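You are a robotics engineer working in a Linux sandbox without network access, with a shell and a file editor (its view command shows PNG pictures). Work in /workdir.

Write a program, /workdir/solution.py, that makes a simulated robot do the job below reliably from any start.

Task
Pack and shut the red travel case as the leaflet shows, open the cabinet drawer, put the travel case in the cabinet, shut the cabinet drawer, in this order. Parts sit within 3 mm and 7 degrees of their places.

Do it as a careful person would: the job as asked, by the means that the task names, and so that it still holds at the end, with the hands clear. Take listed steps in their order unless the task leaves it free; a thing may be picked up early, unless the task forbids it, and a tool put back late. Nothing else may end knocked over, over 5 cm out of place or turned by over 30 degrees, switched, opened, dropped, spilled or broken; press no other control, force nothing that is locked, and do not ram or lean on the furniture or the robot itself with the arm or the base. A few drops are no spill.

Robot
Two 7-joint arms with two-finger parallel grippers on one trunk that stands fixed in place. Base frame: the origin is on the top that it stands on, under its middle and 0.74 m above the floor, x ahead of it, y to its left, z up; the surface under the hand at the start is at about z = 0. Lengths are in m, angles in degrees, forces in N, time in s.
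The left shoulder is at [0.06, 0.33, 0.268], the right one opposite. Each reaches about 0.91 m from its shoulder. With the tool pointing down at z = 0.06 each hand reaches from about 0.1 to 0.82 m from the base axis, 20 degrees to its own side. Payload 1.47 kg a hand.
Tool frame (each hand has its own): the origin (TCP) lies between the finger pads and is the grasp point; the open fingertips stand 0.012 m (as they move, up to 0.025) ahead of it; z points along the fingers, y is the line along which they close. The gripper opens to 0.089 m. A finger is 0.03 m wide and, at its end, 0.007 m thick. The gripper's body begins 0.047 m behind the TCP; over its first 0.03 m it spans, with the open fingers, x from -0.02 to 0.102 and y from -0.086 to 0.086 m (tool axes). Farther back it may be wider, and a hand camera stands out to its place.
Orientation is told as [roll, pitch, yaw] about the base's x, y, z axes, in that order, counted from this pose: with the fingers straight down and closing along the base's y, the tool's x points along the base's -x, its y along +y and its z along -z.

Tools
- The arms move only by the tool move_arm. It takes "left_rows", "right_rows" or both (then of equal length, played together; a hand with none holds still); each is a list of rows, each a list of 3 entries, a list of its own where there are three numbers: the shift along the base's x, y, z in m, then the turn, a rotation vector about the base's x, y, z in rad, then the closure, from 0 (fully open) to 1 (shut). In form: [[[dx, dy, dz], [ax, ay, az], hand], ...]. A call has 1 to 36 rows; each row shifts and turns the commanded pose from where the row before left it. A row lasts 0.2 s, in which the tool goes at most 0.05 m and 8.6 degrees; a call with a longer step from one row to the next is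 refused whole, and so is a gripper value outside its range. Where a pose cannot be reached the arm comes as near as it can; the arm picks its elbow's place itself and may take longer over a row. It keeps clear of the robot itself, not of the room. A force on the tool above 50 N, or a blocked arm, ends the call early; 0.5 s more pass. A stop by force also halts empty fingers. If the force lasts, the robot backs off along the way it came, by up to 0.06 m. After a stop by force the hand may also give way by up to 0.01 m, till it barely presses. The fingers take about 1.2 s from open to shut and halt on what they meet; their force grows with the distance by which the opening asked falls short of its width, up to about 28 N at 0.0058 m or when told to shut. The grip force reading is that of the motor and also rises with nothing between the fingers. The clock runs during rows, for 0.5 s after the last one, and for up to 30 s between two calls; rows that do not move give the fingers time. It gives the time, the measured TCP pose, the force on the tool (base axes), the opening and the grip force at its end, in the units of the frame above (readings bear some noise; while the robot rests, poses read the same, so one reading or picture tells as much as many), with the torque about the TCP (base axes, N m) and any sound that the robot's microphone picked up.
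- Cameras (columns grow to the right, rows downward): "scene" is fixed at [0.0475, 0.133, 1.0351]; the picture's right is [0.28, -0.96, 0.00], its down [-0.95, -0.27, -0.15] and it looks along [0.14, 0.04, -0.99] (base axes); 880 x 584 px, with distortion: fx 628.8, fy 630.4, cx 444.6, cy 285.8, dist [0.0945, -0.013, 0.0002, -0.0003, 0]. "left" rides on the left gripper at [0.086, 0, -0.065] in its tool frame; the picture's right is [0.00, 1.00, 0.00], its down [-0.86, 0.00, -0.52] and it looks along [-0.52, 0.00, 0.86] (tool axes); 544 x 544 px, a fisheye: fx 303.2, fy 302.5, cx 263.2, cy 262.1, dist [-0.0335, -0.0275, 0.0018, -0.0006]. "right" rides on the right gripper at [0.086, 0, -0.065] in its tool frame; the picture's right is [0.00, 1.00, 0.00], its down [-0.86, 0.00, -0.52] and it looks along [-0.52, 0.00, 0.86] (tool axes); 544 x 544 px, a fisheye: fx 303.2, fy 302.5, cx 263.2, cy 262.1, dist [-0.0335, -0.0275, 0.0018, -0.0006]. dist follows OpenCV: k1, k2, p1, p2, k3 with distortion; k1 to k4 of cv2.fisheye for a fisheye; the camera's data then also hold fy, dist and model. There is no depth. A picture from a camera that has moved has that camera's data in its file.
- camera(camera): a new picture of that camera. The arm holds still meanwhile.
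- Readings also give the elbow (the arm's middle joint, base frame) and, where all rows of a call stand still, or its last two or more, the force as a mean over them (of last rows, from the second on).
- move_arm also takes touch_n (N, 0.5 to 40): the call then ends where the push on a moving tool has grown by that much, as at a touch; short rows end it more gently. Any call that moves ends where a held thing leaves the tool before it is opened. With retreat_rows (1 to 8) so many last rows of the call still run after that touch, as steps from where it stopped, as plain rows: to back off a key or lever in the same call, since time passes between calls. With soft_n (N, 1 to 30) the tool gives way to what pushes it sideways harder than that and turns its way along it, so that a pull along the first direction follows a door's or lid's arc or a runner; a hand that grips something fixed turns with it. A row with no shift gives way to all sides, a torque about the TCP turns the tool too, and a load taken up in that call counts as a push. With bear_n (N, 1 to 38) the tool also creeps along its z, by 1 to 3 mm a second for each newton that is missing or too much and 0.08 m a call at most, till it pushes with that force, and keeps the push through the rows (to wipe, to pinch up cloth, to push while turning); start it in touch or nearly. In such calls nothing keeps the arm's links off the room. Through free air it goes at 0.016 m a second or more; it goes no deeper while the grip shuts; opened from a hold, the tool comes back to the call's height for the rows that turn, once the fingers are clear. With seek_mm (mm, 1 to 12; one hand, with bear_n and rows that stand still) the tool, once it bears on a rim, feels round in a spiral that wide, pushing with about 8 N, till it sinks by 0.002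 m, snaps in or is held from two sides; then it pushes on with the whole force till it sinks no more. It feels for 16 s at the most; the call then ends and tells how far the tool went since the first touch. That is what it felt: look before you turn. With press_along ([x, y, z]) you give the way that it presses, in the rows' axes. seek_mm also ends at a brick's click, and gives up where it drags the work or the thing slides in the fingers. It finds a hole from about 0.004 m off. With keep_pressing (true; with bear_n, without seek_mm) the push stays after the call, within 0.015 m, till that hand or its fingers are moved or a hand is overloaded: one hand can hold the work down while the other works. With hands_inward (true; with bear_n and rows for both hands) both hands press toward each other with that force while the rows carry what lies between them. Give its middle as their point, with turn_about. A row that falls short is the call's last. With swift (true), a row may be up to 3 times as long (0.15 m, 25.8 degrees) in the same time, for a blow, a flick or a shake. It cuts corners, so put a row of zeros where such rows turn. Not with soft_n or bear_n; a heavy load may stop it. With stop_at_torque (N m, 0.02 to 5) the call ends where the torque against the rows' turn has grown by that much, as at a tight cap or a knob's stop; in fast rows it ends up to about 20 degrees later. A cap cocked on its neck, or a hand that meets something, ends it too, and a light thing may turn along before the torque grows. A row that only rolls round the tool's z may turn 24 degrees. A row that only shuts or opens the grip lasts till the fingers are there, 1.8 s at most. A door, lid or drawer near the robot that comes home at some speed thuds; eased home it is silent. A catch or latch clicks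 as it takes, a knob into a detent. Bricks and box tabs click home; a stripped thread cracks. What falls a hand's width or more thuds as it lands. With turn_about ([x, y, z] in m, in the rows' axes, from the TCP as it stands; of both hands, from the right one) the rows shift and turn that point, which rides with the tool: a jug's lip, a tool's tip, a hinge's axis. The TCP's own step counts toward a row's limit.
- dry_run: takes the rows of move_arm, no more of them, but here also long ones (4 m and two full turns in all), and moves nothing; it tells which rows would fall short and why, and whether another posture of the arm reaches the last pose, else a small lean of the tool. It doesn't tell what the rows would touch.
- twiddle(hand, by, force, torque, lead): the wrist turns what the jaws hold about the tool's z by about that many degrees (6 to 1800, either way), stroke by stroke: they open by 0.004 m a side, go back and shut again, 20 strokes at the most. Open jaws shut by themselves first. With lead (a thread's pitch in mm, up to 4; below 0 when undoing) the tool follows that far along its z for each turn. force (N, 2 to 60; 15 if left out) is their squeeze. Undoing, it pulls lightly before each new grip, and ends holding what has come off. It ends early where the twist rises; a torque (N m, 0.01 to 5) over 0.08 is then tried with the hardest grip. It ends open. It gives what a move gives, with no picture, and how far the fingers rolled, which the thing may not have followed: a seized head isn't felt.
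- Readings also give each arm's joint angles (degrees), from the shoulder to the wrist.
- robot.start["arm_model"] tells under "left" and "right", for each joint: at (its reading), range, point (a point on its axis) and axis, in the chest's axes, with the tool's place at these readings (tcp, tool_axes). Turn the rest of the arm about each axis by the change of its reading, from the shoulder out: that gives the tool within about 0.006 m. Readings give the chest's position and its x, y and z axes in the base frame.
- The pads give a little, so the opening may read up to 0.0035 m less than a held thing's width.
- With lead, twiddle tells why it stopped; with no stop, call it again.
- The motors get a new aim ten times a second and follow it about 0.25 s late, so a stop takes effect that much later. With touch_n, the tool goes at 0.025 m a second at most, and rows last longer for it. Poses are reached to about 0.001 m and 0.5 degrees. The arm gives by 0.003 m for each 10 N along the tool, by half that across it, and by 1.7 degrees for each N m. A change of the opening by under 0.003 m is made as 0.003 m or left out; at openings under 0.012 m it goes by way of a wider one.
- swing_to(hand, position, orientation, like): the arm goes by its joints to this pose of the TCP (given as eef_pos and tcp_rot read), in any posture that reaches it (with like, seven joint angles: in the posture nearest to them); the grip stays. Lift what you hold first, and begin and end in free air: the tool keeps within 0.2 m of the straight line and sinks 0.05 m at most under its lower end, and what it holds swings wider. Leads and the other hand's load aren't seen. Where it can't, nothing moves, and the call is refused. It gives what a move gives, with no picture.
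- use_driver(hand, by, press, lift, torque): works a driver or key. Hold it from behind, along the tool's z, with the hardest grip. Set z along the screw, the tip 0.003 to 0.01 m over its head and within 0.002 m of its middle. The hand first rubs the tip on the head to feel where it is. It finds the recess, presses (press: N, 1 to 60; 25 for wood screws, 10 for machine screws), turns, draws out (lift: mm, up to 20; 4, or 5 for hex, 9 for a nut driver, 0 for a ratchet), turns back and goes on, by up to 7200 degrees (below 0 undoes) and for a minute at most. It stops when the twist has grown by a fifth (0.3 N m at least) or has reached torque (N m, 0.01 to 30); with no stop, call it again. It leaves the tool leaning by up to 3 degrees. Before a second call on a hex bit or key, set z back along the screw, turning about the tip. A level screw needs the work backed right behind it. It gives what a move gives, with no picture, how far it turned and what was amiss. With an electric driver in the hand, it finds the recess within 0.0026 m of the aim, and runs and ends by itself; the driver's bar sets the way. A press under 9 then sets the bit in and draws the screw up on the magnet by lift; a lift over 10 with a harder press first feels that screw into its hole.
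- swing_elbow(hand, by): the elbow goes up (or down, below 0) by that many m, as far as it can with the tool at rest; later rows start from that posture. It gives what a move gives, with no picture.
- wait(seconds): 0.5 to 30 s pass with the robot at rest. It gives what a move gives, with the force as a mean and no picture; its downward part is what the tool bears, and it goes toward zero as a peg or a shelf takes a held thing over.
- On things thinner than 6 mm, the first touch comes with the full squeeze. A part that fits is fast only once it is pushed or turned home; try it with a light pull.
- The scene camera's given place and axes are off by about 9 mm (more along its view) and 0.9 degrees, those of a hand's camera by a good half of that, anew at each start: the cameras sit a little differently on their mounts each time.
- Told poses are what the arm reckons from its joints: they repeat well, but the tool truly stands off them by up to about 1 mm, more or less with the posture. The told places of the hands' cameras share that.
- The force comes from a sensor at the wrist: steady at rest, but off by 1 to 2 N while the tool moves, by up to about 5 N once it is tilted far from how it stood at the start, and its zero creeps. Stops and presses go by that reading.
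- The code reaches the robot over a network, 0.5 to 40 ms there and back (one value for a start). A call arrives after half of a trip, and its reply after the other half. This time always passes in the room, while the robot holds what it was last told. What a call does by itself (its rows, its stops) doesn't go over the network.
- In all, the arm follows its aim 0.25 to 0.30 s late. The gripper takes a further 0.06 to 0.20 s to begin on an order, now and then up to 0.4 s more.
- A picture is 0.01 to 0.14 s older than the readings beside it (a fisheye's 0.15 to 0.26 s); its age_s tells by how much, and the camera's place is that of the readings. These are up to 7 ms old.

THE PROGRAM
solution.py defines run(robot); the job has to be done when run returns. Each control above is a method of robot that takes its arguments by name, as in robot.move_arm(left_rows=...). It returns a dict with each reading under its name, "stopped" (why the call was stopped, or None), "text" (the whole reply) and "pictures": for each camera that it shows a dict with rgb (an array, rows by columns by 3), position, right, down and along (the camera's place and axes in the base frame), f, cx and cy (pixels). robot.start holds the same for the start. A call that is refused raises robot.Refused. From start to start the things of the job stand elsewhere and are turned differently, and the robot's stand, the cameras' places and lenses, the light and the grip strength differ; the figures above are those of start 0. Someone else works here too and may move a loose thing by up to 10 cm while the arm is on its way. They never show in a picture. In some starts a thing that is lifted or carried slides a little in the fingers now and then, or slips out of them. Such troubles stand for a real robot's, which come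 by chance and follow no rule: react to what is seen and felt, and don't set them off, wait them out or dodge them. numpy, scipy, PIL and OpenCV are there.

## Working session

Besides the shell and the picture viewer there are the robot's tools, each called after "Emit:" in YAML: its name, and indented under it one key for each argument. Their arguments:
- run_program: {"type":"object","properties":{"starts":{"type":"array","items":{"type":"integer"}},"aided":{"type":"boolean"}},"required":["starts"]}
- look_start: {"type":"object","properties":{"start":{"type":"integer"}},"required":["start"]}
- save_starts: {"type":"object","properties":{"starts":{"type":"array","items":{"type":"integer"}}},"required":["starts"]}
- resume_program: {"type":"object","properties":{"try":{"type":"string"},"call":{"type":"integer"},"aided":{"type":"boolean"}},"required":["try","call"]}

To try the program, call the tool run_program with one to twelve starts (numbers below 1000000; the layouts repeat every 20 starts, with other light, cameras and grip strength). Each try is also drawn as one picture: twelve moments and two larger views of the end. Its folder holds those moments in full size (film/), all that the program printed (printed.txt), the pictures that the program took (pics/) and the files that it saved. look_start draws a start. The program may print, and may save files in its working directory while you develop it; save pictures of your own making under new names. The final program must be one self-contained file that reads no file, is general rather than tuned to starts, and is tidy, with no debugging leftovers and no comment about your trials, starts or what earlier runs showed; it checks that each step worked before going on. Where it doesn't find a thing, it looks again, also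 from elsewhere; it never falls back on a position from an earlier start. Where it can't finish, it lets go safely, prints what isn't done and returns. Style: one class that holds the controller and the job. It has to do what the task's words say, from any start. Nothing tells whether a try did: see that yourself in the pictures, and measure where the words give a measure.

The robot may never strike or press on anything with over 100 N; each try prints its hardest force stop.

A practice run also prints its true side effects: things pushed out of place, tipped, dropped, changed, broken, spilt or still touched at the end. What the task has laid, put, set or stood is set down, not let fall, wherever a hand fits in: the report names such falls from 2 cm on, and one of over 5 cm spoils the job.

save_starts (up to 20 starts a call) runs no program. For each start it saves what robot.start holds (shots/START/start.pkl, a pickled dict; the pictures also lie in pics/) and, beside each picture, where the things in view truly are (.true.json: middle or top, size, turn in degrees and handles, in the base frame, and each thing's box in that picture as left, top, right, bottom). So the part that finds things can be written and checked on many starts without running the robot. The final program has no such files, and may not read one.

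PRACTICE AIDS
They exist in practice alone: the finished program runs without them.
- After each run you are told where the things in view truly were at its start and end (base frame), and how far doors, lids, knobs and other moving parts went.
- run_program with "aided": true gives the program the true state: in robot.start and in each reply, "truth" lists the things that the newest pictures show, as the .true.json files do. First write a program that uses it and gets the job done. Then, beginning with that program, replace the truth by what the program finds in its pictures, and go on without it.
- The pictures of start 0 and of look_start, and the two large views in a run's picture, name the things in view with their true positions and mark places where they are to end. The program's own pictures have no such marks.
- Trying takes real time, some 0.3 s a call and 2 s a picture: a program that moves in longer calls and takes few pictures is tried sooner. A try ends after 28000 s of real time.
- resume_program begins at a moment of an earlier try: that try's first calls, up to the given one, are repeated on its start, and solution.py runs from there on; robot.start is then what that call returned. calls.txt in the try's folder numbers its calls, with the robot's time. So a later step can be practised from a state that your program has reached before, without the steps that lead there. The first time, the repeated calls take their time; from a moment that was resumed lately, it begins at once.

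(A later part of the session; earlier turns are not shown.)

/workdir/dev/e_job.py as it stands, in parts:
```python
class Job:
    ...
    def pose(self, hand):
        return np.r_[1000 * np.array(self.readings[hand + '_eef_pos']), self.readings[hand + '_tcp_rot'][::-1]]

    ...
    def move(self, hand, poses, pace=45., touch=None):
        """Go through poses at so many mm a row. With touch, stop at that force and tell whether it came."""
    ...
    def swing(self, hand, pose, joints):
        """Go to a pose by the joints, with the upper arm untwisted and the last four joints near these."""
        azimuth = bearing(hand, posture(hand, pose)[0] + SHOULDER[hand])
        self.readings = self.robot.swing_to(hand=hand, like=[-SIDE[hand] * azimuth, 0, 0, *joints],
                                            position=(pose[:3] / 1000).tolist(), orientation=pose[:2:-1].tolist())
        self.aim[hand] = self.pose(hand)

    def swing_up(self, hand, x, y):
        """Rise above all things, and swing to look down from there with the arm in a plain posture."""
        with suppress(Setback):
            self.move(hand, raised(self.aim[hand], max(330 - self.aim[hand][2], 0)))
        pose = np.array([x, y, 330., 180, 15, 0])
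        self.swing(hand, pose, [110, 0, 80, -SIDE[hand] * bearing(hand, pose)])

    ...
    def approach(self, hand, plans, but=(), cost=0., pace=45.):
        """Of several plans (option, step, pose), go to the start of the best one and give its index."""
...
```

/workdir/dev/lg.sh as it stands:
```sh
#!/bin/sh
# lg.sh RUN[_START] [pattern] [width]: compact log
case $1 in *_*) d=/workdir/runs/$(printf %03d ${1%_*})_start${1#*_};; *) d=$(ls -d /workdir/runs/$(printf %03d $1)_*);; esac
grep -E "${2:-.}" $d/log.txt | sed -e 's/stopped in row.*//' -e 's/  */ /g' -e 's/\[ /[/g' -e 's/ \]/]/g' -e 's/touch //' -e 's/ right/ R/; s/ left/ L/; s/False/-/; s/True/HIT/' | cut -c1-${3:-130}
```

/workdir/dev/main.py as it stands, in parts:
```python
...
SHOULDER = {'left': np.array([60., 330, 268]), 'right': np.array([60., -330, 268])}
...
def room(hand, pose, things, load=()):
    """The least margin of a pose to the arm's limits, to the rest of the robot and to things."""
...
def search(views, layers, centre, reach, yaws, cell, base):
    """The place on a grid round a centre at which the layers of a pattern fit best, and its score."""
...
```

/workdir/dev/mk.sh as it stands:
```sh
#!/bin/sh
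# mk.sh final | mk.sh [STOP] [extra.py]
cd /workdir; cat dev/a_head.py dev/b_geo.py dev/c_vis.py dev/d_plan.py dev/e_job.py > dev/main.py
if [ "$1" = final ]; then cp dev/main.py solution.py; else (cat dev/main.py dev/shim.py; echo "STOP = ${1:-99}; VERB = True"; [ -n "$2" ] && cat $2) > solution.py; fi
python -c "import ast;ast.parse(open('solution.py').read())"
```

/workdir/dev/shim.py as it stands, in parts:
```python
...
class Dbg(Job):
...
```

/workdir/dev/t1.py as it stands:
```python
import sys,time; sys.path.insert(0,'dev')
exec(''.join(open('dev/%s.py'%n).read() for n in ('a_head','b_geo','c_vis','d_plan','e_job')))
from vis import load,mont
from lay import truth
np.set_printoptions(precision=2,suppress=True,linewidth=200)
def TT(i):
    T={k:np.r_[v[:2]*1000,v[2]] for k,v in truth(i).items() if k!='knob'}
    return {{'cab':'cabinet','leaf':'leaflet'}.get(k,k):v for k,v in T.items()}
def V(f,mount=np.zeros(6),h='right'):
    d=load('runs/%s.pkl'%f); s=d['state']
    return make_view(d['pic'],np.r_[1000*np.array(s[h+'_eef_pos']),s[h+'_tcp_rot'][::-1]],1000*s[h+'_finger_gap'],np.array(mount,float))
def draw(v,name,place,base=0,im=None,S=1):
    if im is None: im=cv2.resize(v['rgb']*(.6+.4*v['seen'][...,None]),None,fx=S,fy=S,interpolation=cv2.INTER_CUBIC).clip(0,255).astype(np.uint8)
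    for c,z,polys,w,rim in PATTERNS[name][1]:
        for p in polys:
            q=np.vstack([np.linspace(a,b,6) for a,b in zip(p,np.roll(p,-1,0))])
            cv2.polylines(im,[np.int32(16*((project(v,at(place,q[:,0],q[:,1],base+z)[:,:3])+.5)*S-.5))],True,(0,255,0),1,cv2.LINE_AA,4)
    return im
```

```bash
cd /workdir && ls runs/083_start96 | grep -v '^v' ; ls runs/083_start96/film; sed -n '745,756p' runs/083_start96/calls.txt | cut -c1-200; awk '/== 13/,/== 15/' runs/083_start96/log.txt | sed -e 's/  */ /g' | cut -c1-150 | grep -v match | head -50; awk '/== 13/,/== 16/' runs/087_start116/log.txt | sed -e 's/  */ /g' | cut -c1-150 | grep -E 'drawer|fit cab'
```

```text
calls.txt
film
film.png
log.txt
marks.txt
pics
printed.txt
solution.py
states.txt
00_0s.png
01_40s.png
02_85s.png
03_130s.png
04_188s.png
05_302s.png
06_417s.png
07_643s.png
08_760s.png
09_891s.png
10_1101s.png
11_1228s.png
745 1104.4 s dry_run
746 1111.2 s move_arm
747 1113.5 s move_arm
748 1114.7 s move_arm
749 1116.8 s move_arm
750 1117.0 s dry_run
751 1118.7 s move_arm
752 1119.8 s wait
753 1119.8 s camera
754 1120.8 s move_arm
755 1122.2 s swing_to
756 1122.3 s dry_run
== 13 clear the drawer's way call 616 t=921 real 640
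 pic 71 left [271.9 316.1 245.3 82.3 17.9 0.2] j [ 14 -55 -21 155 0 81 -95] t=935
 fit shut cabinet (array([345.7, 283.8, -71.3]), 48)
 DRY right hand would fall short: row 20, 21, 22, 23, 24, 25, 26, 27, 28, 29, 30, 31, 32, 33, 34, 35, 36 (row 20: the arm would meet the other arm; sh
 dry run fails right [ 210. -610. 300. -242. 0. 0.] [263.4 255.9 135.1 18.7 -10. 0. ]
 DRY right hand would fall short: row 20, 21, 22, 23, 24, 25, 26, 27, 28, 29, 30, 31, 32, 33, 34, 35, 36 (row 20: the arm would meet the other arm; sh
 dry run fails right [ 210. -610. 315. -242. 0. 0.] [263.4 255.9 135.1 18.7 -10. 0. ]
 DRY right hand would fall short: row 20, 21, 22, 23, 24, 25, 26, 27, 28, 29, 30, 31, 32, 33, 34, 35, 36 (row 20: the arm would meet the other arm; sh
 dry run fails right [ 210. -610. 335. -242. 0. 0.] [263.4 255.9 135.1 18.7 -10. 0. ]
 DRY right hand would fall short: row 20, 21, 22, 23, 24, 25, 26, 27, 28, 29, 30, 31, 32, 33, 34, 35, 36 (row 20: the arm would meet the other arm; sh
 dry run fails right [ 210. -610. 250.1 -242. 0. 0. ] [263.4 255.9 135.1 18.7 -10. 0. ]
 DRY right hand would fall short: row 21, 22, 23, 24, 25, 26, 27, 28, 29, 30, 31, 32, 33, 34, 35, 36 (row 21: the arm would meet the other arm; short 
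 dry run fails right [ 210. -610. 345. 118. 0. 0.] [263.4 255.9 135.1 18.7 -10. 0. ]
 DRY right hand would fall short: row 19, 20, 21, 22, 23, 24, 25, 26, 27, 28, 29, 30, 31, 32, 33, 34, 35, 36 (row 19: the arm would meet the other arm
 dry run fails right [ 210. -610. 300. -242. 0. 0.] [263.4 255.9 135.1 18.7 -10. 0. ]
 DRY right hand would fall short: row 19, 20, 21, 22, 23, 24, 25, 26, 27, 28, 29, 30, 31, 32, 33, 34, 35, 36 (row 19: the arm would meet the other arm
 dry run fails right [ 210. -610. 300. -242. 0. 0.] [263.4 255.9 135.1 18.7 -10. 0. ]
 DRY right hand would fall short: row 19, 20, 21, 22, 23, 24, 25, 26, 27, 28, 29, 30, 31, 32, 33, 34, 35, 36 (row 19: the arm would meet the other arm
 dry run fails right [ 210. -610. 300. -242. 0. 0.] [263.4 255.9 135.1 18.7 -10. 0. ]
 DRY right hand would fall short: row 23, 24, 25, 26, 27, 28, 29, 30, 31, 32, 33, 34 (row 23: the arm would meet the other arm; short by 0.027 m and 0
 dry run fails right [ 210. -610. 300. -242. 0. 0.] [ 263.4 255.9 135.1 -161.3 10. 0. ]
 DRY right hand would fall short: row 23, 24, 25, 26, 27, 28, 29, 30, 31, 32, 33, 34 (row 23: the arm would meet the other arm; short by 0.027 m and 0
 dry run fails right [ 210. -610. 315. -242. 0. 0.] [ 263.4 255.9 135.1 -161.3 10. 0. ]
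 DRY right hand would fall short: row 24, 25, 26, 27, 28, 29, 30, 31, 32, 33, 34 (row 24: the arm would meet the other arm; short by 0.07 m and 0.0 de
 dry run fails right [ 210. -610. 335. -242. 0. 0.] [ 263.4 255.9 135.1 -161.3 10. 0. ]
 DRY right hand would fall short: row 23, 24, 25, 26, 27, 28, 29, 30, 31, 32, 33, 34 (row 23: the arm would meet the other arm; short by 0.025 m and 0
 dry run fails right [ 210. -610. 250.1 -242. 0. 0. ] [ 263.4 255.9 135.1 -161.3 10. 0. ]
 DRY right hand would fall short: row 24, 25, 26, 27, 28, 29, 30, 31, 32, 33, 34 (row 24: the arm would meet the other arm; short by 0.024 m and 0.0 d
 dry run fails right [ 210. -610. 345. 118. 0. 0.] [ 263.4 255.9 135.1 -161.3 10. 0. ]
 DRY right hand would fall short: row 23, 24, 25, 26, 27, 28, 29, 30, 31, 32, 33, 34 (row 23: the arm would meet the other arm; short by 0.025 m and 0
 dry run fails right [ 210. -610. 300. -242. 0. 0.] [ 263.4 255.9 135.1 -161.3 10. 0. ]
 DRY right hand would fall short: row 23, 24, 25, 26, 27, 28, 29, 30, 31, 32, 33, 34 (row 23: the arm would meet the other arm; short by 0.025 m and 0
 dry run fails right [ 210. -610. 300. -242. 0. 0.] [ 263.4 255.9 135.1 -161.3 10. 0. ]
 DRY right hand would fall short: row 23, 24, 25, 26, 27, 28, 29, 30, 31, 32, 33, 34 (row 23: the arm would meet the other arm; short by 0.027 m and 0
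 dry run fails right [ 210. -610. 300. -242. 0. 0.] [ 263.4 255.9 135.1 -161.3 10. 0. ]
 touch left False [230.1 240.5 55. 18.4 -24.8 19.7] off [-0.7 -0. 0.8] F [-1.5 0.1 1.7] gap 44.8 
 closed left [230.6 239.3 54.7 18.4 -24.8 19.5] gap 22.8 grip 23.6 F [-1.4 0.2 2.6] j [ 40 -26 17 176 -28 46 -79]
 stroke left
 MOVED drawc [31 14 0] 0; cabio [31 15 0] 2
 pic 72 left [361.6 289.7 245.8 19.1 18. 0.1] j [ 42 -23 -35 131 -4 84 -148] t=973
 fit shut cabinet (array([377.1, 298.4, -68.8]), 37)
 DRY right hand would fall short: row 22, 23, 24, 25, 26, 27, 28, 29, 30, 31, 32, 33, 34, 35, 36 (row 22: the arm would meet the other arm; short by 0
 dry run fails right [ 210. -610. 300. -242. 0. 0.] [263.8 254.5 135.1 21.2 -10. 0. ]
 DRY right hand would fall short: row 22, 23, 24, 25, 26, 27, 28, 29, 30, 31, 32, 33, 34, 35, 36 (row 22: the arm would meet the other arm; short by 0
 dry run fails right [ 210. -610. 315. -242. 0. 0.] [263.8 254.5 135.1 21.2 -10. 0. ]
 DRY right hand would fall short: row 22, 23, 24, 25, 26, 27, 28, 29, 30, 31, 32, 33, 34, 35, 36 (row 22: the arm would meet the other arm; short by 0
 dry run fails right [ 210. -610. 335. -242. 0. 0.] [263.8 254.5 135.1 21.2 -10. 0. ]
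 DRY right hand would fall short: row 20, 21, 22, 23 (row 20: the arm would meet the other arm; short by 0.013 m and 3.0 degrees; another posture of t
 dry run fails right [ 210. -610. 250.1 -242. 0. 0. ] [263.8 254.5 135.1 21.2 -10. 0. ]
 DRY right hand would fall short: row 22, 23, 24, 25, 26, 27, 28, 29, 30, 31, 32, 33, 34, 35, 36 (row 22: the arm would meet the other arm; short by 0
== 13 clear the drawer's way call 658 t=950 real 566
 match drawer [238.6 254.8 -71.2] d [-6. 54. 0.] 0.06
 match drawer [272.9 268.1 -70.9] d [-6. 54. 0.] 0.06
 match drawer [273.6 272.1 -71.8] d [-6. 54. 0.] 0.06
== 14 open the drawer call 719 t=1028 real 614
 match drawer [273.4 271.3 -71.8] d [-6. 53.5 0. ] 0.06
 fit cabinet (array([378.4, 299.6, -72. ]), 31)
 match drawer [175.3 233.6 -72. ] d [ 0. -47.5 0. ] 0.84
== 15 put the case in the drawer call 738 t=1067 real 633
 fit cabinet (array([377.9, 300.9, -72. ]), 42)
 match drawer [177.2 229.6 -72. ] d [ 6. -47. 0.] 0.85
put the case in the drawer: the grip missed
== 15 put the case in the drawer call 759 t=1106 real 650
 fit cabinet (array([378.4, 300.6, -72.7]), 44)
 match drawer [176.8 231.5 -72.7] d [ 6. -47. 0.] 0.79
== 16 shut the drawer call 789 t=1149 real 682
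```

```bash
cd /workdir && awk '/== 14/,/== 15/' runs/083_start96/log.txt | sed -e 's/  */ /g' | cut -c1-150 | grep -v -E 'DRY|dry' | head -40; python dev/sh.py 83_96 77 79 raw=1 S=1 >/dev/null; for r in 051_start7 055_start16 067_start56 067_start21 067_start27 074_start61 074_start67 083_start81 083_start87 087_start121 089_start127; do echo $r $(grep -E 'fit (shut )?cabinet' runs/$r/log.txt | sed -n '1p;$p' | sed -e 's/  */ /g' | tr '\n' ' ' | cut -c1-150); done
```

```text
== 14 open the drawer call 685 t=1009 real 708
 pic 74 left [285.7 331.2 245.1 102.3 18.2 0.1] j [ 3 -56 -16 157 4 76 -84] t=1024
 match shut cabinet [376.4 299. -68.4] d [ 2. -2. 0.] 0.88
 fit shut cabinet (array([378.2, 299.1, -68.7]), 47)
 match drawer [271.7 263.9 -68.7] d [-6. 54. 0.] 0.07
 match knob [276.3 258.7 -68.7] d [0.5 8. 0. ] 0.57
 touch left False [267.3 252.1 55.3 21.6 -9.9 20.1] off [-0.6 0.5 0.2] F [-0.7 -0.2 1.3] gap 45.2 
 closed left [267.8 251.4 55.1 21.5 -9.9 20. ] gap 22.0 grip 23.5 F [ 0.3 -2.5 1.4] j [ 29 -19 6 168 -23 44 -102]
 touch left False [159.9 209.1 55. 21.2 -10. 20.1] off [ 0. -0.3 -0.1] F [2.3 0.6 1.3] gap 22.0 
 touch left True [158.5 208.6 54.8 21. -10. 20.1] off [ 4.2 1.4 -0.3] F [-1. 0.5 2.6] gap 22.0 stopped in row 4 (left hand): the force on the tool cha
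 stroke left
 MOVED drawc [-109 -43 0] 0
 pic 75 left [289.2 285.9 245.7 41.3 18.2 0.4] j [ 38 -44 -31 145 -6 84 -120] t=1048
 match cabinet [374.4 297.6 -68.7] d [ 0. -4. 0.] 0.61
 fit cabinet (array([375.3, 296.7, -68.8]), 32)
 match drawer [182.9 228.5 -68.8] d [ -6. -38. 0.] 0.85
 touch right False [218.4 150.4 86.7 -68.9 25. -0.3] off [-0.1 1. 0. ] F [-0.4 0.3 0.2] gap 30.0 
 closed right [220.6 150.3 86.8 -68.7 25.1 0.1] gap 11.6 grip 23.7 F [2.4 1. 0.1] j [ 51 12 18 133 40 19 -79]
 touch right False [220.6 150.3 86.8 -68.7 25. 0.1] off [2.1 0.9 0.1] F [2.3 1.2 0.2] gap 11.6 
 touch right True [220.2 150.1 86.8 -68.6 25.1 0.3] off [4.5 1.8 0.1] F [-0.8 0.2 0.3] gap 11.6 stopped in row 3 (right hand): the force on the tool c
 stroke right
 pic 76 right [263.3 187.5 245.3 -69. 18.1 -0.4] j [ 47 7 17 109 14 51 -54] t=1085
 match cabinet [373.8 300.4 -68.8] d [-4. 0. 0.] 0.92
 fit cabinet (array([374.8, 300.6, -68.9]), 37)
 match drawer [182.3 232.7 -68.9] d [ -6. -38. 0.] 0.79
== 15 put the case in the drawer call 730 t=1085 real 760
051_start7 fit cabinet (array([359.5, 285.5, -72.2]), 44) fit cabinet (array([384.1, 293.1, -71.4]), 45)
055_start16 fit cabinet (array([346.6, 285.6, -70.9]), 46) fit cabinet (array([383.8, 300.3, -70.5]), 46)
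067_start56 fit cabinet (array([345.4, 285.7, -70.5]), 46) fit cabinet (array([383.4, 296.6, -62.6]), 46)
067_start21 fit cabinet (array([356.4, 257.6, -81. ]), 46) fit cabinet (array([374. , 260.2, -81.3]), 46)
067_start27 fit cabinet (array([356.7, 287.3, -72. ]), 45) fit cabinet (array([384.8, 297.4, -72.9]), 46)
074_start61 fit shut cabinet (array([355.6, 256.1, -81.6]), 47) fit shut cabinet (array([376. , 260.3, -81.2]), 32)
074_start67 fit shut cabinet (array([356.9, 288.9, -72.2]), 55) fit shut cabinet (array([386.6, 300.6, -72.3]), 36)
083_start81 fit shut cabinet (array([355.3, 256.5, -81.2]), 48) fit shut cabinet (array([375.2, 261.6, -81.9]), 34)
083_start87 fit shut cabinet (array([358.8, 287.5, -72.2]), 49) fit shut cabinet (array([388.5, 298.8, -72.8]), 35)
087_start121 fit shut cabinet (array([354.8, 256.4, -81.2]), 47) fit shut cabinet (array([376.2, 263.7, -81.3]), 35)
089_start127 fit shut cabinet (array([357. , 287.3, -72.2]), 57) fit shut cabinet (array([385.4, 297.1, -72.1]), 36)
```

View /workdir/v/a.png

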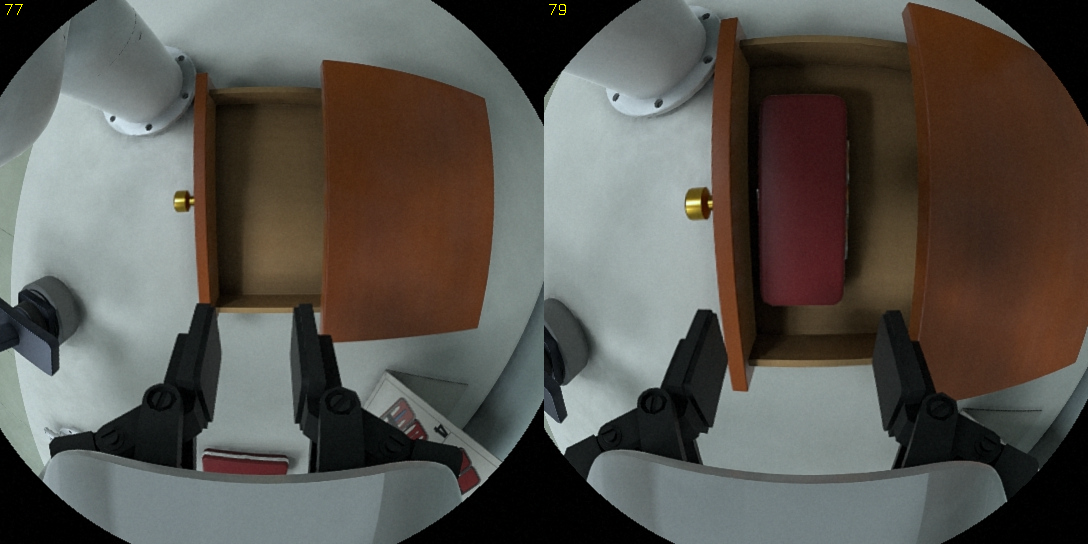

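```bash
cd /workdir && cat > dev/x_near.py <<'E'
def _steps(self):
    def f():
        self.things = {}
        self.swing_up('left', 370, 330); self.swing_up('right', 300, -100)
        for park, like in (([245., 680, 210, -118, 0, 0], None), ([245., 680, 210, -118, 0, 0], [-25, -19, -30, 116, -10, 80, 8]), ([60., 720, 210, -90, 0, 0], None), ([-60., 700, 210, -72, 0, 0], None)):
            p = np.array(park)
            if like: self.readings = self.robot.swing_to(hand='left', like=like, position=(p[:3] / 1000).tolist(), orientation=p[:2:-1].tolist()); self.aim['left'] = self.pose('left')
            else: self.swing('left', p, [116, 0, 80, 0])
            print('left', np.int32(self.readings['left_joint angles']))
            for yaw, pitch, az in ((-96, 0, -41), (-72, 0, -26), (-72, 12, -26), (-96, 12, -41), (-96, 25, -41)):
                u = np.array([np.cos(np.radians(az)), np.sin(np.radians(az))])
                a = np.r_[SHOULDER['left'][:2] + 230 * u, 135, yaw, pitch, 0]
                b = np.r_[SHOULDER['left'][:2] + 120 * u, 135, yaw, pitch, 0]
                self.approach('right', a)
                try: self.move('right', b, 8)
                except Setback: pass
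                q = self.pose('right')
                print('yaw', yaw, 'pitch', pitch, 'limit %.0f' % np.linalg.norm(q[:2] - SHOULDER['left'][:2]), 'room %.0f' % room('right', q, {}), np.int32(self.readings['right_joint angles']))
                self.move('right', a, 20)
    return [('x', f)]
Dbg.steps = _steps
E
dev/mk.sh 99 dev/x_near.py
```

```text
(no output)
```

Emit:
run_program:
  starts: [17]
  aided: true

```text
start 17: the program ran to its end; ended at 83 s after 56 calls; force stops 0; side effects: none; picture: runs/090_start17/film.png
truly, at the start (base frame, m): travel case middle [0.221, -0.103, 0.007], turned -1.0 degrees; knurled cuticle pusher middle [0.262, -0.216, 0.02], turned -124.0 degrees; brass ear pick middle [0.341, -0.27, 0.02], turned -124.0 degrees; pocket nail file middle [0.288, -0.234, 0.02], turned -124.0 degrees; fingernail clipper middle [0.236, -0.197, 0.021], turned -124.0 degrees; slant tweezers middle [0.368, -0.288, 0.021], turned -124.0 degrees; toenail clipper middle [0.315, -0.252, 0.022], turned -124.0 degrees; cabinet drawer middle [0.425, 0.082, 0.034], slid to 0.0 (shut 0.0, open 0.135); one drawer cabinet middle [0.454, 0.082, 0.046], turned -90.0 degrees; manicure leaflet middle [0.673, -0.199, 0.133], turned -86.0 degrees; tool rest middle [0.302, -0.243, 0.009], turned -124.0 degrees; travel case lid middle [0.223, -0.045, 0.004], turned to 180.0 degrees (shut 0.0, open 180.0); knurled cuticle pusher elastic middle [0.201, -0.028, 0.009], slid to -0.0 (shut 0.0, open 0.004); brass ear pick elastic middle [0.201, -0.045, 0.009], slid to -0.0 (shut 0.0, open 0.004); pocket nail file elastic middle [0.2, -0.061, 0.009], slid to -0.0 (shut 0.0, open 0.004); fingernail clipper elastic middle [0.2, -0.085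, 0.007], slid to -0.0 (shut 0.0, open 0.004)
truly, at the end (base frame, m): travel case middle [0.221, -0.103, 0.007], turned -1.0 degrees; knurled cuticle pusher middle [0.262, -0.216, 0.02], turned -124.0 degrees; brass ear pick middle [0.341, -0.27, 0.02], turned -124.0 degrees; pocket nail file middle [0.288, -0.234, 0.02], turned -124.0 degrees; fingernail clipper middle [0.236, -0.197, 0.021], turned -124.0 degrees; slant tweezers middle [0.368, -0.288, 0.021], turned -124.0 degrees; toenail clipper middle [0.315, -0.252, 0.022], turned -124.0 degrees; cabinet drawer middle [0.425, 0.082, 0.034], slid to 0.0 (shut 0.0, open 0.135); tool rest middle [0.302, -0.243, 0.009], turned -124.0 degrees; one drawer cabinet middle [0.454, 0.082, 0.046], turned -90.0 degrees; manicure leaflet middle [0.673, -0.199, 0.133], turned -86.0 degrees; toenail clipper elastic middle [0.199, -0.118, 0.008], slid to -0.0 (shut 0.0, open 0.004); slant tweezers elastic middle [0.199, -0.101, 0.007], slid to -0.0 (shut 0.0, open 0.004); fingernail clipper elastic middle [0.2, -0.085, 0.007], slid to -0.0 (shut 0.0, open 0.004)
truly, parts that move: cabinet drawer slides from 0 (shut) to 135 (open) mm: 0 at the start, 0 to 0 on the way, 0 at the end; travel case lid turns from 0 (shut) to 180 (open) degrees: 180 at the start, 180 to 180 on the way, 180 at the end; knurled cuticle pusher elastic slides from 0 (shut) to 4 (open) mm: -0 at the start, -0 to -0 on the way, -0 at the end; brass ear pick elastic slides from 0 (shut) to 4 (open) mm: -0 at the start, -0 to -0 on the way, -0 at the end; pocket nail file elastic slides from 0 (shut) to 4 (open) mm: -0 at the start, -0 to -0 on the way, -0 at the end; fingernail clipper elastic slides from 0 (shut) to 4 (open) mm: -0 at the start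, -0 to -0 on the way, -0 at the end; toenail clipper elastic slides from 0 (shut) to 4 (open) mm: -0 at the start, -0 to -0 on the way, -0 at the end; slant tweezers elastic slides from 0 (shut) to 4 (open) mm: -0 at the start, -0 to -0 on the way, -0 at the end
left [-41 -13 -19 133  -5  59   4]
x: zero-size array to reduction operation minimum which has no identity
left [-41 -13 -19 133  -5  59   4]
x: zero-size array to reduction operation minimum which has no identity
left [-42 -13 -19 133  -5  59   3]
x: zero-size array to reduction operation minimum which has no identity
left [-42 -13 -18 133  -5  59   4]
x: zero-size array to reduction operation minimum which has no identity
left [-41 -13 -18 133  -5  59   4]
x: zero-size array to reduction operation minimum which has no identity
left [-42 -13 -19 133  -4  59   3]
x: zero-size array to reduction operation minimum which has no identity
left [-41 -13 -19 133  -5  59   4]
x: zero-size array to reduction operation minimum which has no identity
left [-42 -13 -19 133  -4  59   3]
x: zero-size array to reduction operation minimum which has no identity
Not done: x
```

```bash
cd /workdir && sed -i "s/self.things = {}/self.things = {'cabinet': np.array([454., 82, -90])}/; s/room('right', q, {})/room('right', q, self.things)/" dev/x_near.py && dev/mk.sh 99 dev/x_near.py
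```

```text
(no output)
```

Emit:
run_program:
  starts: [17]
  aided: true

```text
start 17: the program ran to its end; ended at 135 s after 91 calls; force stops 0; side effects: none; picture: runs/091_start17/film.png
truly, at the start (base frame, m): travel case middle [0.221, -0.103, 0.007], turned -1.0 degrees; knurled cuticle pusher middle [0.262, -0.216, 0.02], turned -124.0 degrees; brass ear pick middle [0.341, -0.27, 0.02], turned -124.0 degrees; pocket nail file middle [0.288, -0.234, 0.02], turned -124.0 degrees; fingernail clipper middle [0.236, -0.197, 0.021], turned -124.0 degrees; slant tweezers middle [0.368, -0.288, 0.021], turned -124.0 degrees; toenail clipper middle [0.315, -0.252, 0.022], turned -124.0 degrees; cabinet drawer middle [0.425, 0.082, 0.034], slid to 0.0 (shut 0.0, open 0.135); one drawer cabinet middle [0.454, 0.082, 0.046], turned -90.0 degrees; manicure leaflet middle [0.673, -0.199, 0.133], turned -86.0 degrees; tool rest middle [0.302, -0.243, 0.009], turned -124.0 degrees; travel case lid middle [0.223, -0.045, 0.004], turned to 180.0 degrees (shut 0.0, open 180.0); knurled cuticle pusher elastic middle [0.201, -0.028, 0.009], slid to -0.0 (shut 0.0, open 0.004); brass ear pick elastic middle [0.201, -0.045, 0.009], slid to -0.0 (shut 0.0, open 0.004); pocket nail file elastic middle [0.2, -0.061, 0.009], slid to -0.0 (shut 0.0, open 0.004); fingernail clipper elastic middle [0.2, -0.085, 0.007], slid to -0.0 (shut 0.0, open 0.004)
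truly, at the end (base frame, m): travel case middle [0.221, -0.103, 0.007], turned -1.0 degrees; knurled cuticle pusher middle [0.262, -0.216, 0.02], turned -124.0 degrees; brass ear pick middle [0.341, -0.27, 0.02], turned -124.0 degrees; pocket nail file middle [0.288, -0.234, 0.02], turned -124.0 degrees; fingernail clipper middle [0.236, -0.197, 0.021], turned -124.0 degrees; slant tweezers middle [0.368, -0.288, 0.021], turned -124.0 degrees; toenail clipper middle [0.315, -0.252, 0.022], turned -124.0 degrees; cabinet drawer middle [0.425, 0.082, 0.034], slid to 0.0 (shut 0.0, open 0.135); knurled cuticle pusher elastic middle [0.201, -0.028, 0.009], slid to -0.0 (shut 0.0, open 0.004); brass ear pick elastic middle [0.201, -0.045, 0.009], slid to -0.0 (shut 0.0, open 0.004); travel case lid middle [0.223, -0.045, 0.004], turned to 180.0 degrees (shut 0.0, open 180.0); one drawer cabinet middle [0.454, 0.082, 0.046], turned -90.0 degrees; pocket nail file elastic middle [0.2, -0.061, 0.009], slid to -0.0 (shut 0.0, open 0.004); fingernail clipper elastic middle [0.2, -0.085, 0.007], slid to -0.0 (shut 0.0, open 0.004); slant tweezers elastic middle [0.199, -0.101, 0.007], slid to -0.0 (shut 0.0, open 0.004); toenail clipper elastic middle [0.199, -0.118, 0.008], slid to -0.0 (shut 0.0, open 0.004)
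truly, parts that move: cabinet drawer slides from 0 (shut) to 135 (open) mm: 0 at the start, 0 to 0 on the way, 0 at the end; travel case lid turns from 0 (shut) to 180 (open) degrees: 180 at the start, 180 to 180 on the way, 180 at the end; knurled cuticle pusher elastic slides from 0 (shut) to 4 (open) mm: -0 at the start, -0 to -0 on the way, -0 at the end; brass ear pick elastic slides from 0 (shut) to 4 (open) mm: -0 at the start, -0 to -0 on the way, -0 at the end; pocket nail file elastic slides from 0 (shut) to 4 (open) mm: -0 at the start, -0 to -0 on the way, -0 at the end; fingernail clipper elastic slides from 0 (shut) to 4 (open) mm: -0 at the start, -0 to -0 on the way, -0 at the end; toenail clipper elastic slides from 0 (shut) to 4 (open) mm: -0 at the start, -0 to -0 on the way, -0 at the end; slant tweezers elastic slides from 0 (shut) to 4 (open) mm: -0 at the start, -0 to -0 on the way, -0 at the end
left [-41 -13 -19 133  -5  59   4]
yaw -96 pitch 0 limit 188 room 33 [ 74  21   0 104   0  53  -8]
yaw -72 pitch 0 limit 177 room 19 [ 72  30   2  90  -1  59 -32]
yaw -72 pitch 12 limit 164 room 12 [ 67  24   7 103   5  42 -37]
yaw -96 pitch 12 limit 171 room 27 [ 71  16   4 116   0  35  -8]
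yaw -96 pitch 25 limit 157 room 20 [ 75  13   2 126   7  15 -12]
left [-10 -19 -47 133 -16  61  13]
yaw -96 pitch 0 limit 150 room -4 [75 24  3 99 -2 55 -3]
yaw -72 pitch 0 limit 136 room -16 [ 74  32   5  87  -3  60 -27]
yaw -72 pitch 12 limit 120 room -26 [ 70  26   8 100   3  42 -32]
yaw -96 pitch 12 limit 148 room 4 [ 75  18   3 113   0  36  -5]
yaw -96 pitch 25 limit 139 room 5 [ 75  14   4 125   4  15  -8]
left [-74 -14 -14 134  -4  59   3]
yaw -96 pitch 0 limit 175 room 20 [ 74  22   2 103  -1  54  -6]
yaw -72 pitch 0 limit 182 room 24 [ 69  30   6  90  -4  59 -31]
yaw -72 pitch 12 limit 187 room 34 [ 62  24  10 104   4  42 -39]
yaw -96 pitch 12 limit 179 room 34 [ 70  15   5 117   0  35  -9]
yaw -96 pitch 25 limit 176 room 20 [ 68  12   7 128   8  15 -15]
left [-115  -14    7  134    2   59   -1]
yaw -96 pitch 0 limit 151 room -3 [74 24  4 99 -2 55 -3]
yaw -72 pitch 0 limit 170 room 14 [ 68  31   8  90  -5  59 -29]
yaw -72 pitch 12 limit 170 room 18 [ 64  24  10 103   3  42 -37]
yaw -96 pitch 12 limit 141 room -2 [ 71  18   8 112  -2  36  -3]
yaw -96 pitch 25 limit 125 room -8 [ 76  16   4 123   1  16  -5]
Done.
```

```bash
cd /workdir && dev/lg.sh 89_130 '.' 170 | awk '/== 8/,0' | grep -v -E 'pic|match|fit|stray|DRY|dry' | head -50; dev/lg.sh 89_128 '.' 170 | awk '/== 5/,0' | head -24
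```

```text
== 8 pack the fingernail clipper call 318 t=474 real 354
 TRUE fingernail clipper [316. -179. 21.] -95.0 tilt 0
 R - [314. -205.6 47.1 -95.6 -0.1 -0.2] off [-0.4 0.9 -0.] F [0.6 0.3 0.] gap 24.0 
 R HIT [313.6 -206. 43.1 -95.6 -0.1 -0.2] off [-0.8 0.5 5.] F [-0.2 0.1 0.6] gap 24.0 
 closed R [314.4 -208.9 46.1 -95.7 -0.1 -0.2] gap 9.9 grip 25.7 F [0.2 0.3 -0.1] j [35 -13 -11 166 -6 26 -54]
 MOVED clipf [-164 91 13] -15
 tip_in_hand fingernail clipper [59.6 0.8 28.1]
 R - [166.2 -95.8 47.2 -109.5 -10. 0.] off [-0.1 -0. 0.2] F [0.1 0. 0.4] gap 9.9 
 MOVED clipf [23 16 -19] 0
 FAILED R [166.7 -95.3 42.4 -109.5 -10.1 0.1] to [166.3 -95.8 42. -109.3 -10. 0.] j [50 -10 16 162 3 37 -7] []
pack the fingernail clipper: the R arm stopped: 
== 8 pack the fingernail clipper call 340 t=502 real 372
 MOVED clipf [0 1 -7] 0
 TRUE fingernail clipper [175. -71. 8.] -110.0 tilt 0
 closed R [228.2 -112.8 81.8 -55.6 17.9 0.1] gap 0.0 grip 21.4 F [0.6 -0.2 0.1] j [66 -27 -28 169 9 32 -91]
 TRUE fingernail clipper [175. -71. 8.] -110.0 tilt 0
 find fingernail clipper [175.2 -72.3 -112.3 5. 0.]
 R HIT [172.8 -77.2 38.8 -112.2 0.3 0.] off [-0.4 -0.1 1.9] F [0.6 0.3 0.7] gap 24.0 
 closed R [172.8 -77.2 38.7 -112.2 0.3 0.] gap 0.0 grip 21.0 F [0.6 0.1 0.4] j [64 -12 1 168 0 23 -2]
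pack the fingernail clipper: the grip missed the fingernail clipper
 swing L [-27 -18 -28 116 -9 80 7] [0 -46 0 142 0 69 0] 
 swing R [63 -40 1 134 0 85 -2] [0 -46 0 142 0 68 0] 
== 8 pack the fingernail clipper call 394 t=564 real 417
 TRUE fingernail clipper [175. -70. 8.] -110.0 tilt 0
 closed R [227.3 -111.9 81.6 -55.7 18. 0.] gap 0.0 grip 20.9 F [0.7 0.1 0.] j [58 -25 -18 169 18 33 -97]
 TRUE fingernail clipper [175. -70. 8.] -110.0 tilt 0
 find fingernail clipper [174.1 -71.8 -112.6 5. 0.]
 R HIT [172.6 -76.3 38.5 -112.5 0.1 0.2] off [0.5 0.3 1.6] F [1.1 -0.1 0.1] gap 24.0 
 closed R [172.6 -76.3 38.4 -112.5 0. 0.2] gap 0.0 grip 21.6 F [1.3 -0.4 -0.4] j [56 -12 11 167 5 24 -5]
pack the fingernail clipper: the grip missed the fingernail clipper
== 8 pack the fingernail clipper call 449 t=630 real 462
 TRUE fingernail clipper [174. -70. 8.] -111.0 tilt 0
 closed R [227.3 -111.8 81.4 -55.5 18. 0.] gap 0.0 grip 21.2 F [0.4 -0.1 0.] j [69 -27 -32 169 6 32 -89]
 swing R [81 -20 -44 158 5 41 -109] [39 -14 0 157 24 44 -124] 
 TRUE fingernail clipper [174. -70. 8.] -111.0 tilt 0
 find fingernail clipper [174.4 -71.9 -110.6 5. 0.]
 R HIT [172.5 -76.9 38.6 -110.5 0.1 -0.1] off [-0.1 -0.2 1.7] F [1. -0.2 0.7] gap 24.0 
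 closed R [172.5 -76.9 38.5 -110.5 0.1 -0.1] gap 0.0 grip 20.4 F [1.1 -0.1 0.2] j [33 -14 37 167 20 25 -17]
pack the fingernail clipper: the grip missed the fingernail clipper
 swing L [-28 -19 -28 117 -9 79 8] [0 -46 0 142 0 69 0] 
 swing R [36 -43 19 134 13 87 -19] [0 -46 0 142 0 69 0] 
== 8 pack the fingernail clipper call 509 t=698 real 504
 TRUE fingernail clipper [172. -69. 8.] -112.0 tilt 0
 closed R [225.8 -111.9 81.9 -55.3 18.1 0.] gap 0.0 grip 20.9 F [0.4 0.2 -0.2] j [59 -25 -18 169 18 33 -97]
 TRUE fingernail clipper [172. -69. 8.] -112.0 tilt 0
 find fingernail clipper [171.8 -70.5 -113.7 5. 0.]
 R HIT [170.2 -74.9 38.6 -113.5 0. -0.1] off [0.5 0.4 1.7] F [0.1 -0.2 0.7] gap 24.0 
 closed R [170.2 -74.9 38.5 -113.5 0. -0.1] gap 0.0 grip 20.7 F [0.4 0. 0.2] j [57 -12 11 167 5 24 -3]
pack the fingernail clipper: the grip missed the fingernail clipper
== 8 pack the fingernail clipper call 563 t=764 real 555
== 5 pack the cuticle pusher call 138 t=209 real 187
 swing R [13 -59 -47 130 -39 96 41] [-43 -32 -14 134 -7 78 7] 
 pic 24 R [268.5 -170.6 90.3 -102.7 0. 0.] j [18 -29 22 168 16 41 -51] t=227
 match cuticle pusher [275.8 -141.2 -102.5] d [-0.4 0.8 0.] 0.68
 match cuticle pusher [278.3 -129.9 77.5] d [12. -0.8 0.] 0.55
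 TRUE cuticle pusher [274. -143. 20.] -102.0 tilt 0
 R - [269.7 -168.3 47.2 -102.7 0. 0.] off [-0. 0.3 0.] F [0.1 -0.2 0.] gap 20.0 
 R HIT [270.2 -168.1 43.1 -102.7 0. 0.] off [0.5 0.5 4.9] F [0.3 -0.1 0.3] gap 20.0 
 closed R [269.3 -170.5 42.8 -102.2 0.2 0.] gap 5.9 grip 27.6 F [0.1 0. 2.] j [17 -17 24 170 16 26 -51]
 MOVED pushk [-56 170 21] -28
 pic 25 R [200. 5.8 63.8 -129.5 0.2 0.1] j [17 -2 50 150 4 31 13] t=240
 match case [270.4 40.1 -129.8] d [-3. 3. 0.] 0.92
 fit case (array([269.4, 39.7, -129.8]), 109)
 match cuticle pusher [220.5 29.4 -129.5] d [-1.2 0.8 0.] 0.47
 tip_in_hand cuticle pusher [71.2 0.8 25.3]
 R - [266. -27.6 45. -133. -6.9 0.2] off [-0.2 0.2 0.2] F [0. 0.2 0.1] gap 5.9 
 MOVED pushk [64 -37 -22] -3
 pic 26 R [265.7 -27.7 45. -133. -6.9 0.2] j [11 7 42 144 -6 37 13] t=245
 match case [270. 40.5 -129.8] d [-1. 0. 0.] 0.82
 fit case None
 MOVED pushk [-38 37 50] -20
 pic 27 R [214.1 12.1 82.3 -153. 17.9 0.] j [9 -17 65 158 8 16 40] t=248
 match case [270. 40.5 -129.8] d [-1. 0. 0.] 0.86
 fit case (array([269.9, 40.4, -129.8]), 109)
```

```bash
cd /workdir && python - <<'E'
import glob,re,numpy as np
R=[]
for f in sorted(glob.glob('runs/08[6-9]*/log.txt')):
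    L=open(f).read().split('\n')
    for i,l in enumerate(L):
        if 'tip_in_hand' in l:
            for j in range(i+1,min(i+6,len(L)-1)):
                if L[j].startswith('  pic') and 'match case' in L[j+1]:
                    m=re.search(r'd \[(.*)\] (\S+)',L[j+1]); d=np.array(m[1].split(),float)
                    R.append((np.hypot(*d[:2])+abs(d[2]),float(m[2]),l.split()[1],f[5:17],d)); break
print(len(R))
for r in sorted(R,key=lambda r:-r[0])[:14]: print(r)
for r in sorted(R,key=lambda r:r[1])[:8]: print(r)
E
```

```text
181
(np.float64(96.8948234934337), -0.26, 'ear', '087_start118', array([ 37. ,  26.3, -51.5]))
(np.float64(93.48793664407674), -0.07, 'fingernail', '088_start125', array([-26.2, -40.8,  45. ]))
(np.float64(44.9738473720007), -0.16, 'toenail', '088_start123', array([ 19.4,  29.1, -10. ]))
(np.float64(43.57672379803909), 0.34, 'fingernail', '088_start126', array([-35.7,   5.2,   7.5]))
(np.float64(43.23237838226293), -0.15, 'toenail', '087_start121', array([-36. ,   9.5,   6. ]))
(np.float64(40.40274714908203), 0.24, 'toenail', '088_start120', array([-36. ,   5.4,  -4. ]))
(np.float64(38.46422904710862), 0.44, 'tweezers', '088_start122', array([-36. ,  -5.8,  -2. ]))
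(np.float64(34.4261528492511), -0.15, 'fingernail', '088_start124', array([34. , -5.4,  0. ]))
(np.float64(33.01562118716424), 0.42, 'tweezers', '087_start120', array([ 25., -20.,   1.]))
(np.float64(18.027756377319946), 0.74, 'nail', '086_start110', array([-18.,  -1.,   0.]))
(np.float64(17.6245154965971), -0.16, 'tweezers', '087_start117', array([-2. , 16. , -1.5]))
(np.float64(8.082762530298218), 0.91, 'cuticle', '086_start110', array([-6.,  1.,  2.]))
(np.float64(8.082762530298218), 0.8, 'ear', '086_start113', array([-6.,  1.,  2.]))
(np.float64(7.082762530298219), 0.87, 'ear', '086_start111', array([-6.,  1.,  1.]))
(np.float64(96.8948234934337), -0.26, 'ear', '087_start118', array([ 37. ,  26.3, -51.5]))
(np.float64(17.6245154965971), -0.16, 'tweezers', '087_start117', array([-2. , 16. , -1.5]))
(np.float64(44.9738473720007), -0.16, 'toenail', '088_start123', array([ 19.4,  29.1, -10. ]))
(np.float64(43.23237838226293), -0.15, 'toenail', '087_start121', array([-36. ,   9.5,   6. ]))
(np.float64(34.4261528492511), -0.15, 'fingernail', '088_start124', array([34. , -5.4,  0. ]))
(np.float64(93.48793664407674), -0.07, 'fingernail', '088_start125', array([-26.2, -40.8,  45. ]))
(np.float64(40.40274714908203), 0.24, 'toenail', '088_start120', array([-36. ,   5.4,  -4. ]))
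(np.float64(43.57672379803909), 0.34, 'fingernail', '088_start126', array([-35.7,   5.2,   7.5]))
```

```bash
cd /workdir && cat dev/x_drop.py dev/x_droptest.py dev/sub.py dev/rs.py dev/rs2.py; cat dev/extra.py
```

```text
def tr(self, tool):
    for k, v in self.T.items():
        if k.endswith(tool.name): print('   TRUE', tool.name, v['centre'], v['yaw'], v.get('tilt'), v.get('foot_top_z'))
def drop(self, tool, share, roll=0, pitch=0, goal=None):
    self.park('left'); self.pick(tool)
    goal = at(self.things['case'], 68, -28.8, 64) if goal is None else at(self.things['case'], *goal)
    a = self.aim['right'].copy(); goal[3] = a[3] + wrap(goal[3] - a[3]); goal[4:] = pitch, roll
    rows = self.rows('right', [goal], 35, 8.3); k = int(share * len(rows))
    rows = [[r[0], r[1], 1.0 if i < k else .7] for i, r in enumerate(rows + [[[0, 0, 0], [0, 0, 0], 0]] * 3)]
    self.readings = self.robot.move_arm(right_rows=rows); self.aim['right'] = self.pose('right'); self.load['right'] = []; self.opening['right'] = 27
    return a + min(share + .2, 1) * (goal - a)
_lay = Job.lay
def lay(self, tool):
    i = TOOLS.index(tool)
    if i in DROPS:
        share, roll, pitch, goal = DROPS.pop(i)
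        goal = at(self.things['case'], *(goal or (68, -28.8, 64)))
        a = self.aim['right'].copy(); goal[3] = a[3] + wrap(goal[3] - a[3]); goal[4:] = pitch, roll
        goal = a + share * (goal - a); goal[4:] = pitch, roll
        self.move('right', goal, 35); self.fingers('right', 30); self.lose('right'); self.fingers('right', 0)
        raise Setback('TEST drop')
    if PUT: _lay(self, tool)
    else: self.put_on_rest(tool, tool.grip[0]); self.inspect(tool)
Dbg.lay = lay
PUT = False
if not PUT: Dbg.push_home = lambda self, tool: None
DROPS = {2: (.55, 0, 0, None), 3: (.5, 0, 0, None), 4: (.45, 0, 0, None), 5: (.6, 0, 0, None)}
def sub(f,a,b,n=1):
    f='/workdir/dev/'+{'a':'a_head','b':'b_geo','c':'c_vis','d':'d_plan','e':'e_job'}.get(f,f)+'.py'
    s=open(f).read(); assert a in s,(f,a); assert n==0 or s.count(a)==1,('many',f,a); open(f,'w').write(s.replace(a,b))
def between(f,a,b,new):
    f='/workdir/dev/'+{'a':'a_head','b':'b_geo','c':'c_vis','d':'d_plan','e':'e_job'}.get(f,f)+'.py'
    s=open(f).read(); i=s.index(a); j=s.index(b,i+1) if b else len(s); open(f,'w').write(s[:i]+new+s[j:])
# rs.py RUN STEP [STOP] [nth]: build solution.py to resume RUN at the start of STEP; prints try name and call
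import sys,glob,os
a=sys.argv[1].split('_'); run=glob.glob('/workdir/runs/%03d_start%s'%(int(a[0]),a[1] if len(a)>1 else '*'))[0]
st=[eval(l) for l in open(run+'/states.txt')]; st=[s for s in st if s[1]==int(sys.argv[2])][int(sys.argv[4]) if len(sys.argv)>4 else 0]
open('/tmp/res.py','w').write('RESUME = %r\n'%(st,)+(open('/workdir/dev/extra.py').read() if os.path.exists('/workdir/dev/extra.py') else ''))
os.system('/workdir/dev/mk.sh %s /tmp/res.py'%(sys.argv[3] if len(sys.argv)>3 else 99)); print(os.path.basename(run),st[0])
# rs2.py RUN_START STEP nth CALL STOP: resume at CALL with the state saved at the nth start of STEP
import sys,glob,os
a=sys.argv[1].split('_'); run=glob.glob('/workdir/runs/%03d_start%s'%(int(a[0]),a[1]))[0]
st=[eval(l) for l in open(run+'/states.txt')]; st=[s for s in st if s[1]==int(sys.argv[2])][int(sys.argv[3])]
st=(int(sys.argv[4]),)+st[1:]
open('/tmp/res.py','w').write('RESUME = %r\n'%(st,)+'''
_r=Dbg.steps
def steps(self):
    self.aim={h:self.pose(h) for h in SIDE}; self.opening={h:round(self.gap(h)) for h in SIDE}; return _r(self)
Dbg.steps=steps
'''+(open('/workdir/dev/extra.py').read() if os.path.exists('/workdir/dev/extra.py') else ''))
os.system('/workdir/dev/mk.sh %s /tmp/res.py'%sys.argv[5]); print(os.path.basename(run),st[0])cat: dev/extra.py: No such file or directory
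```

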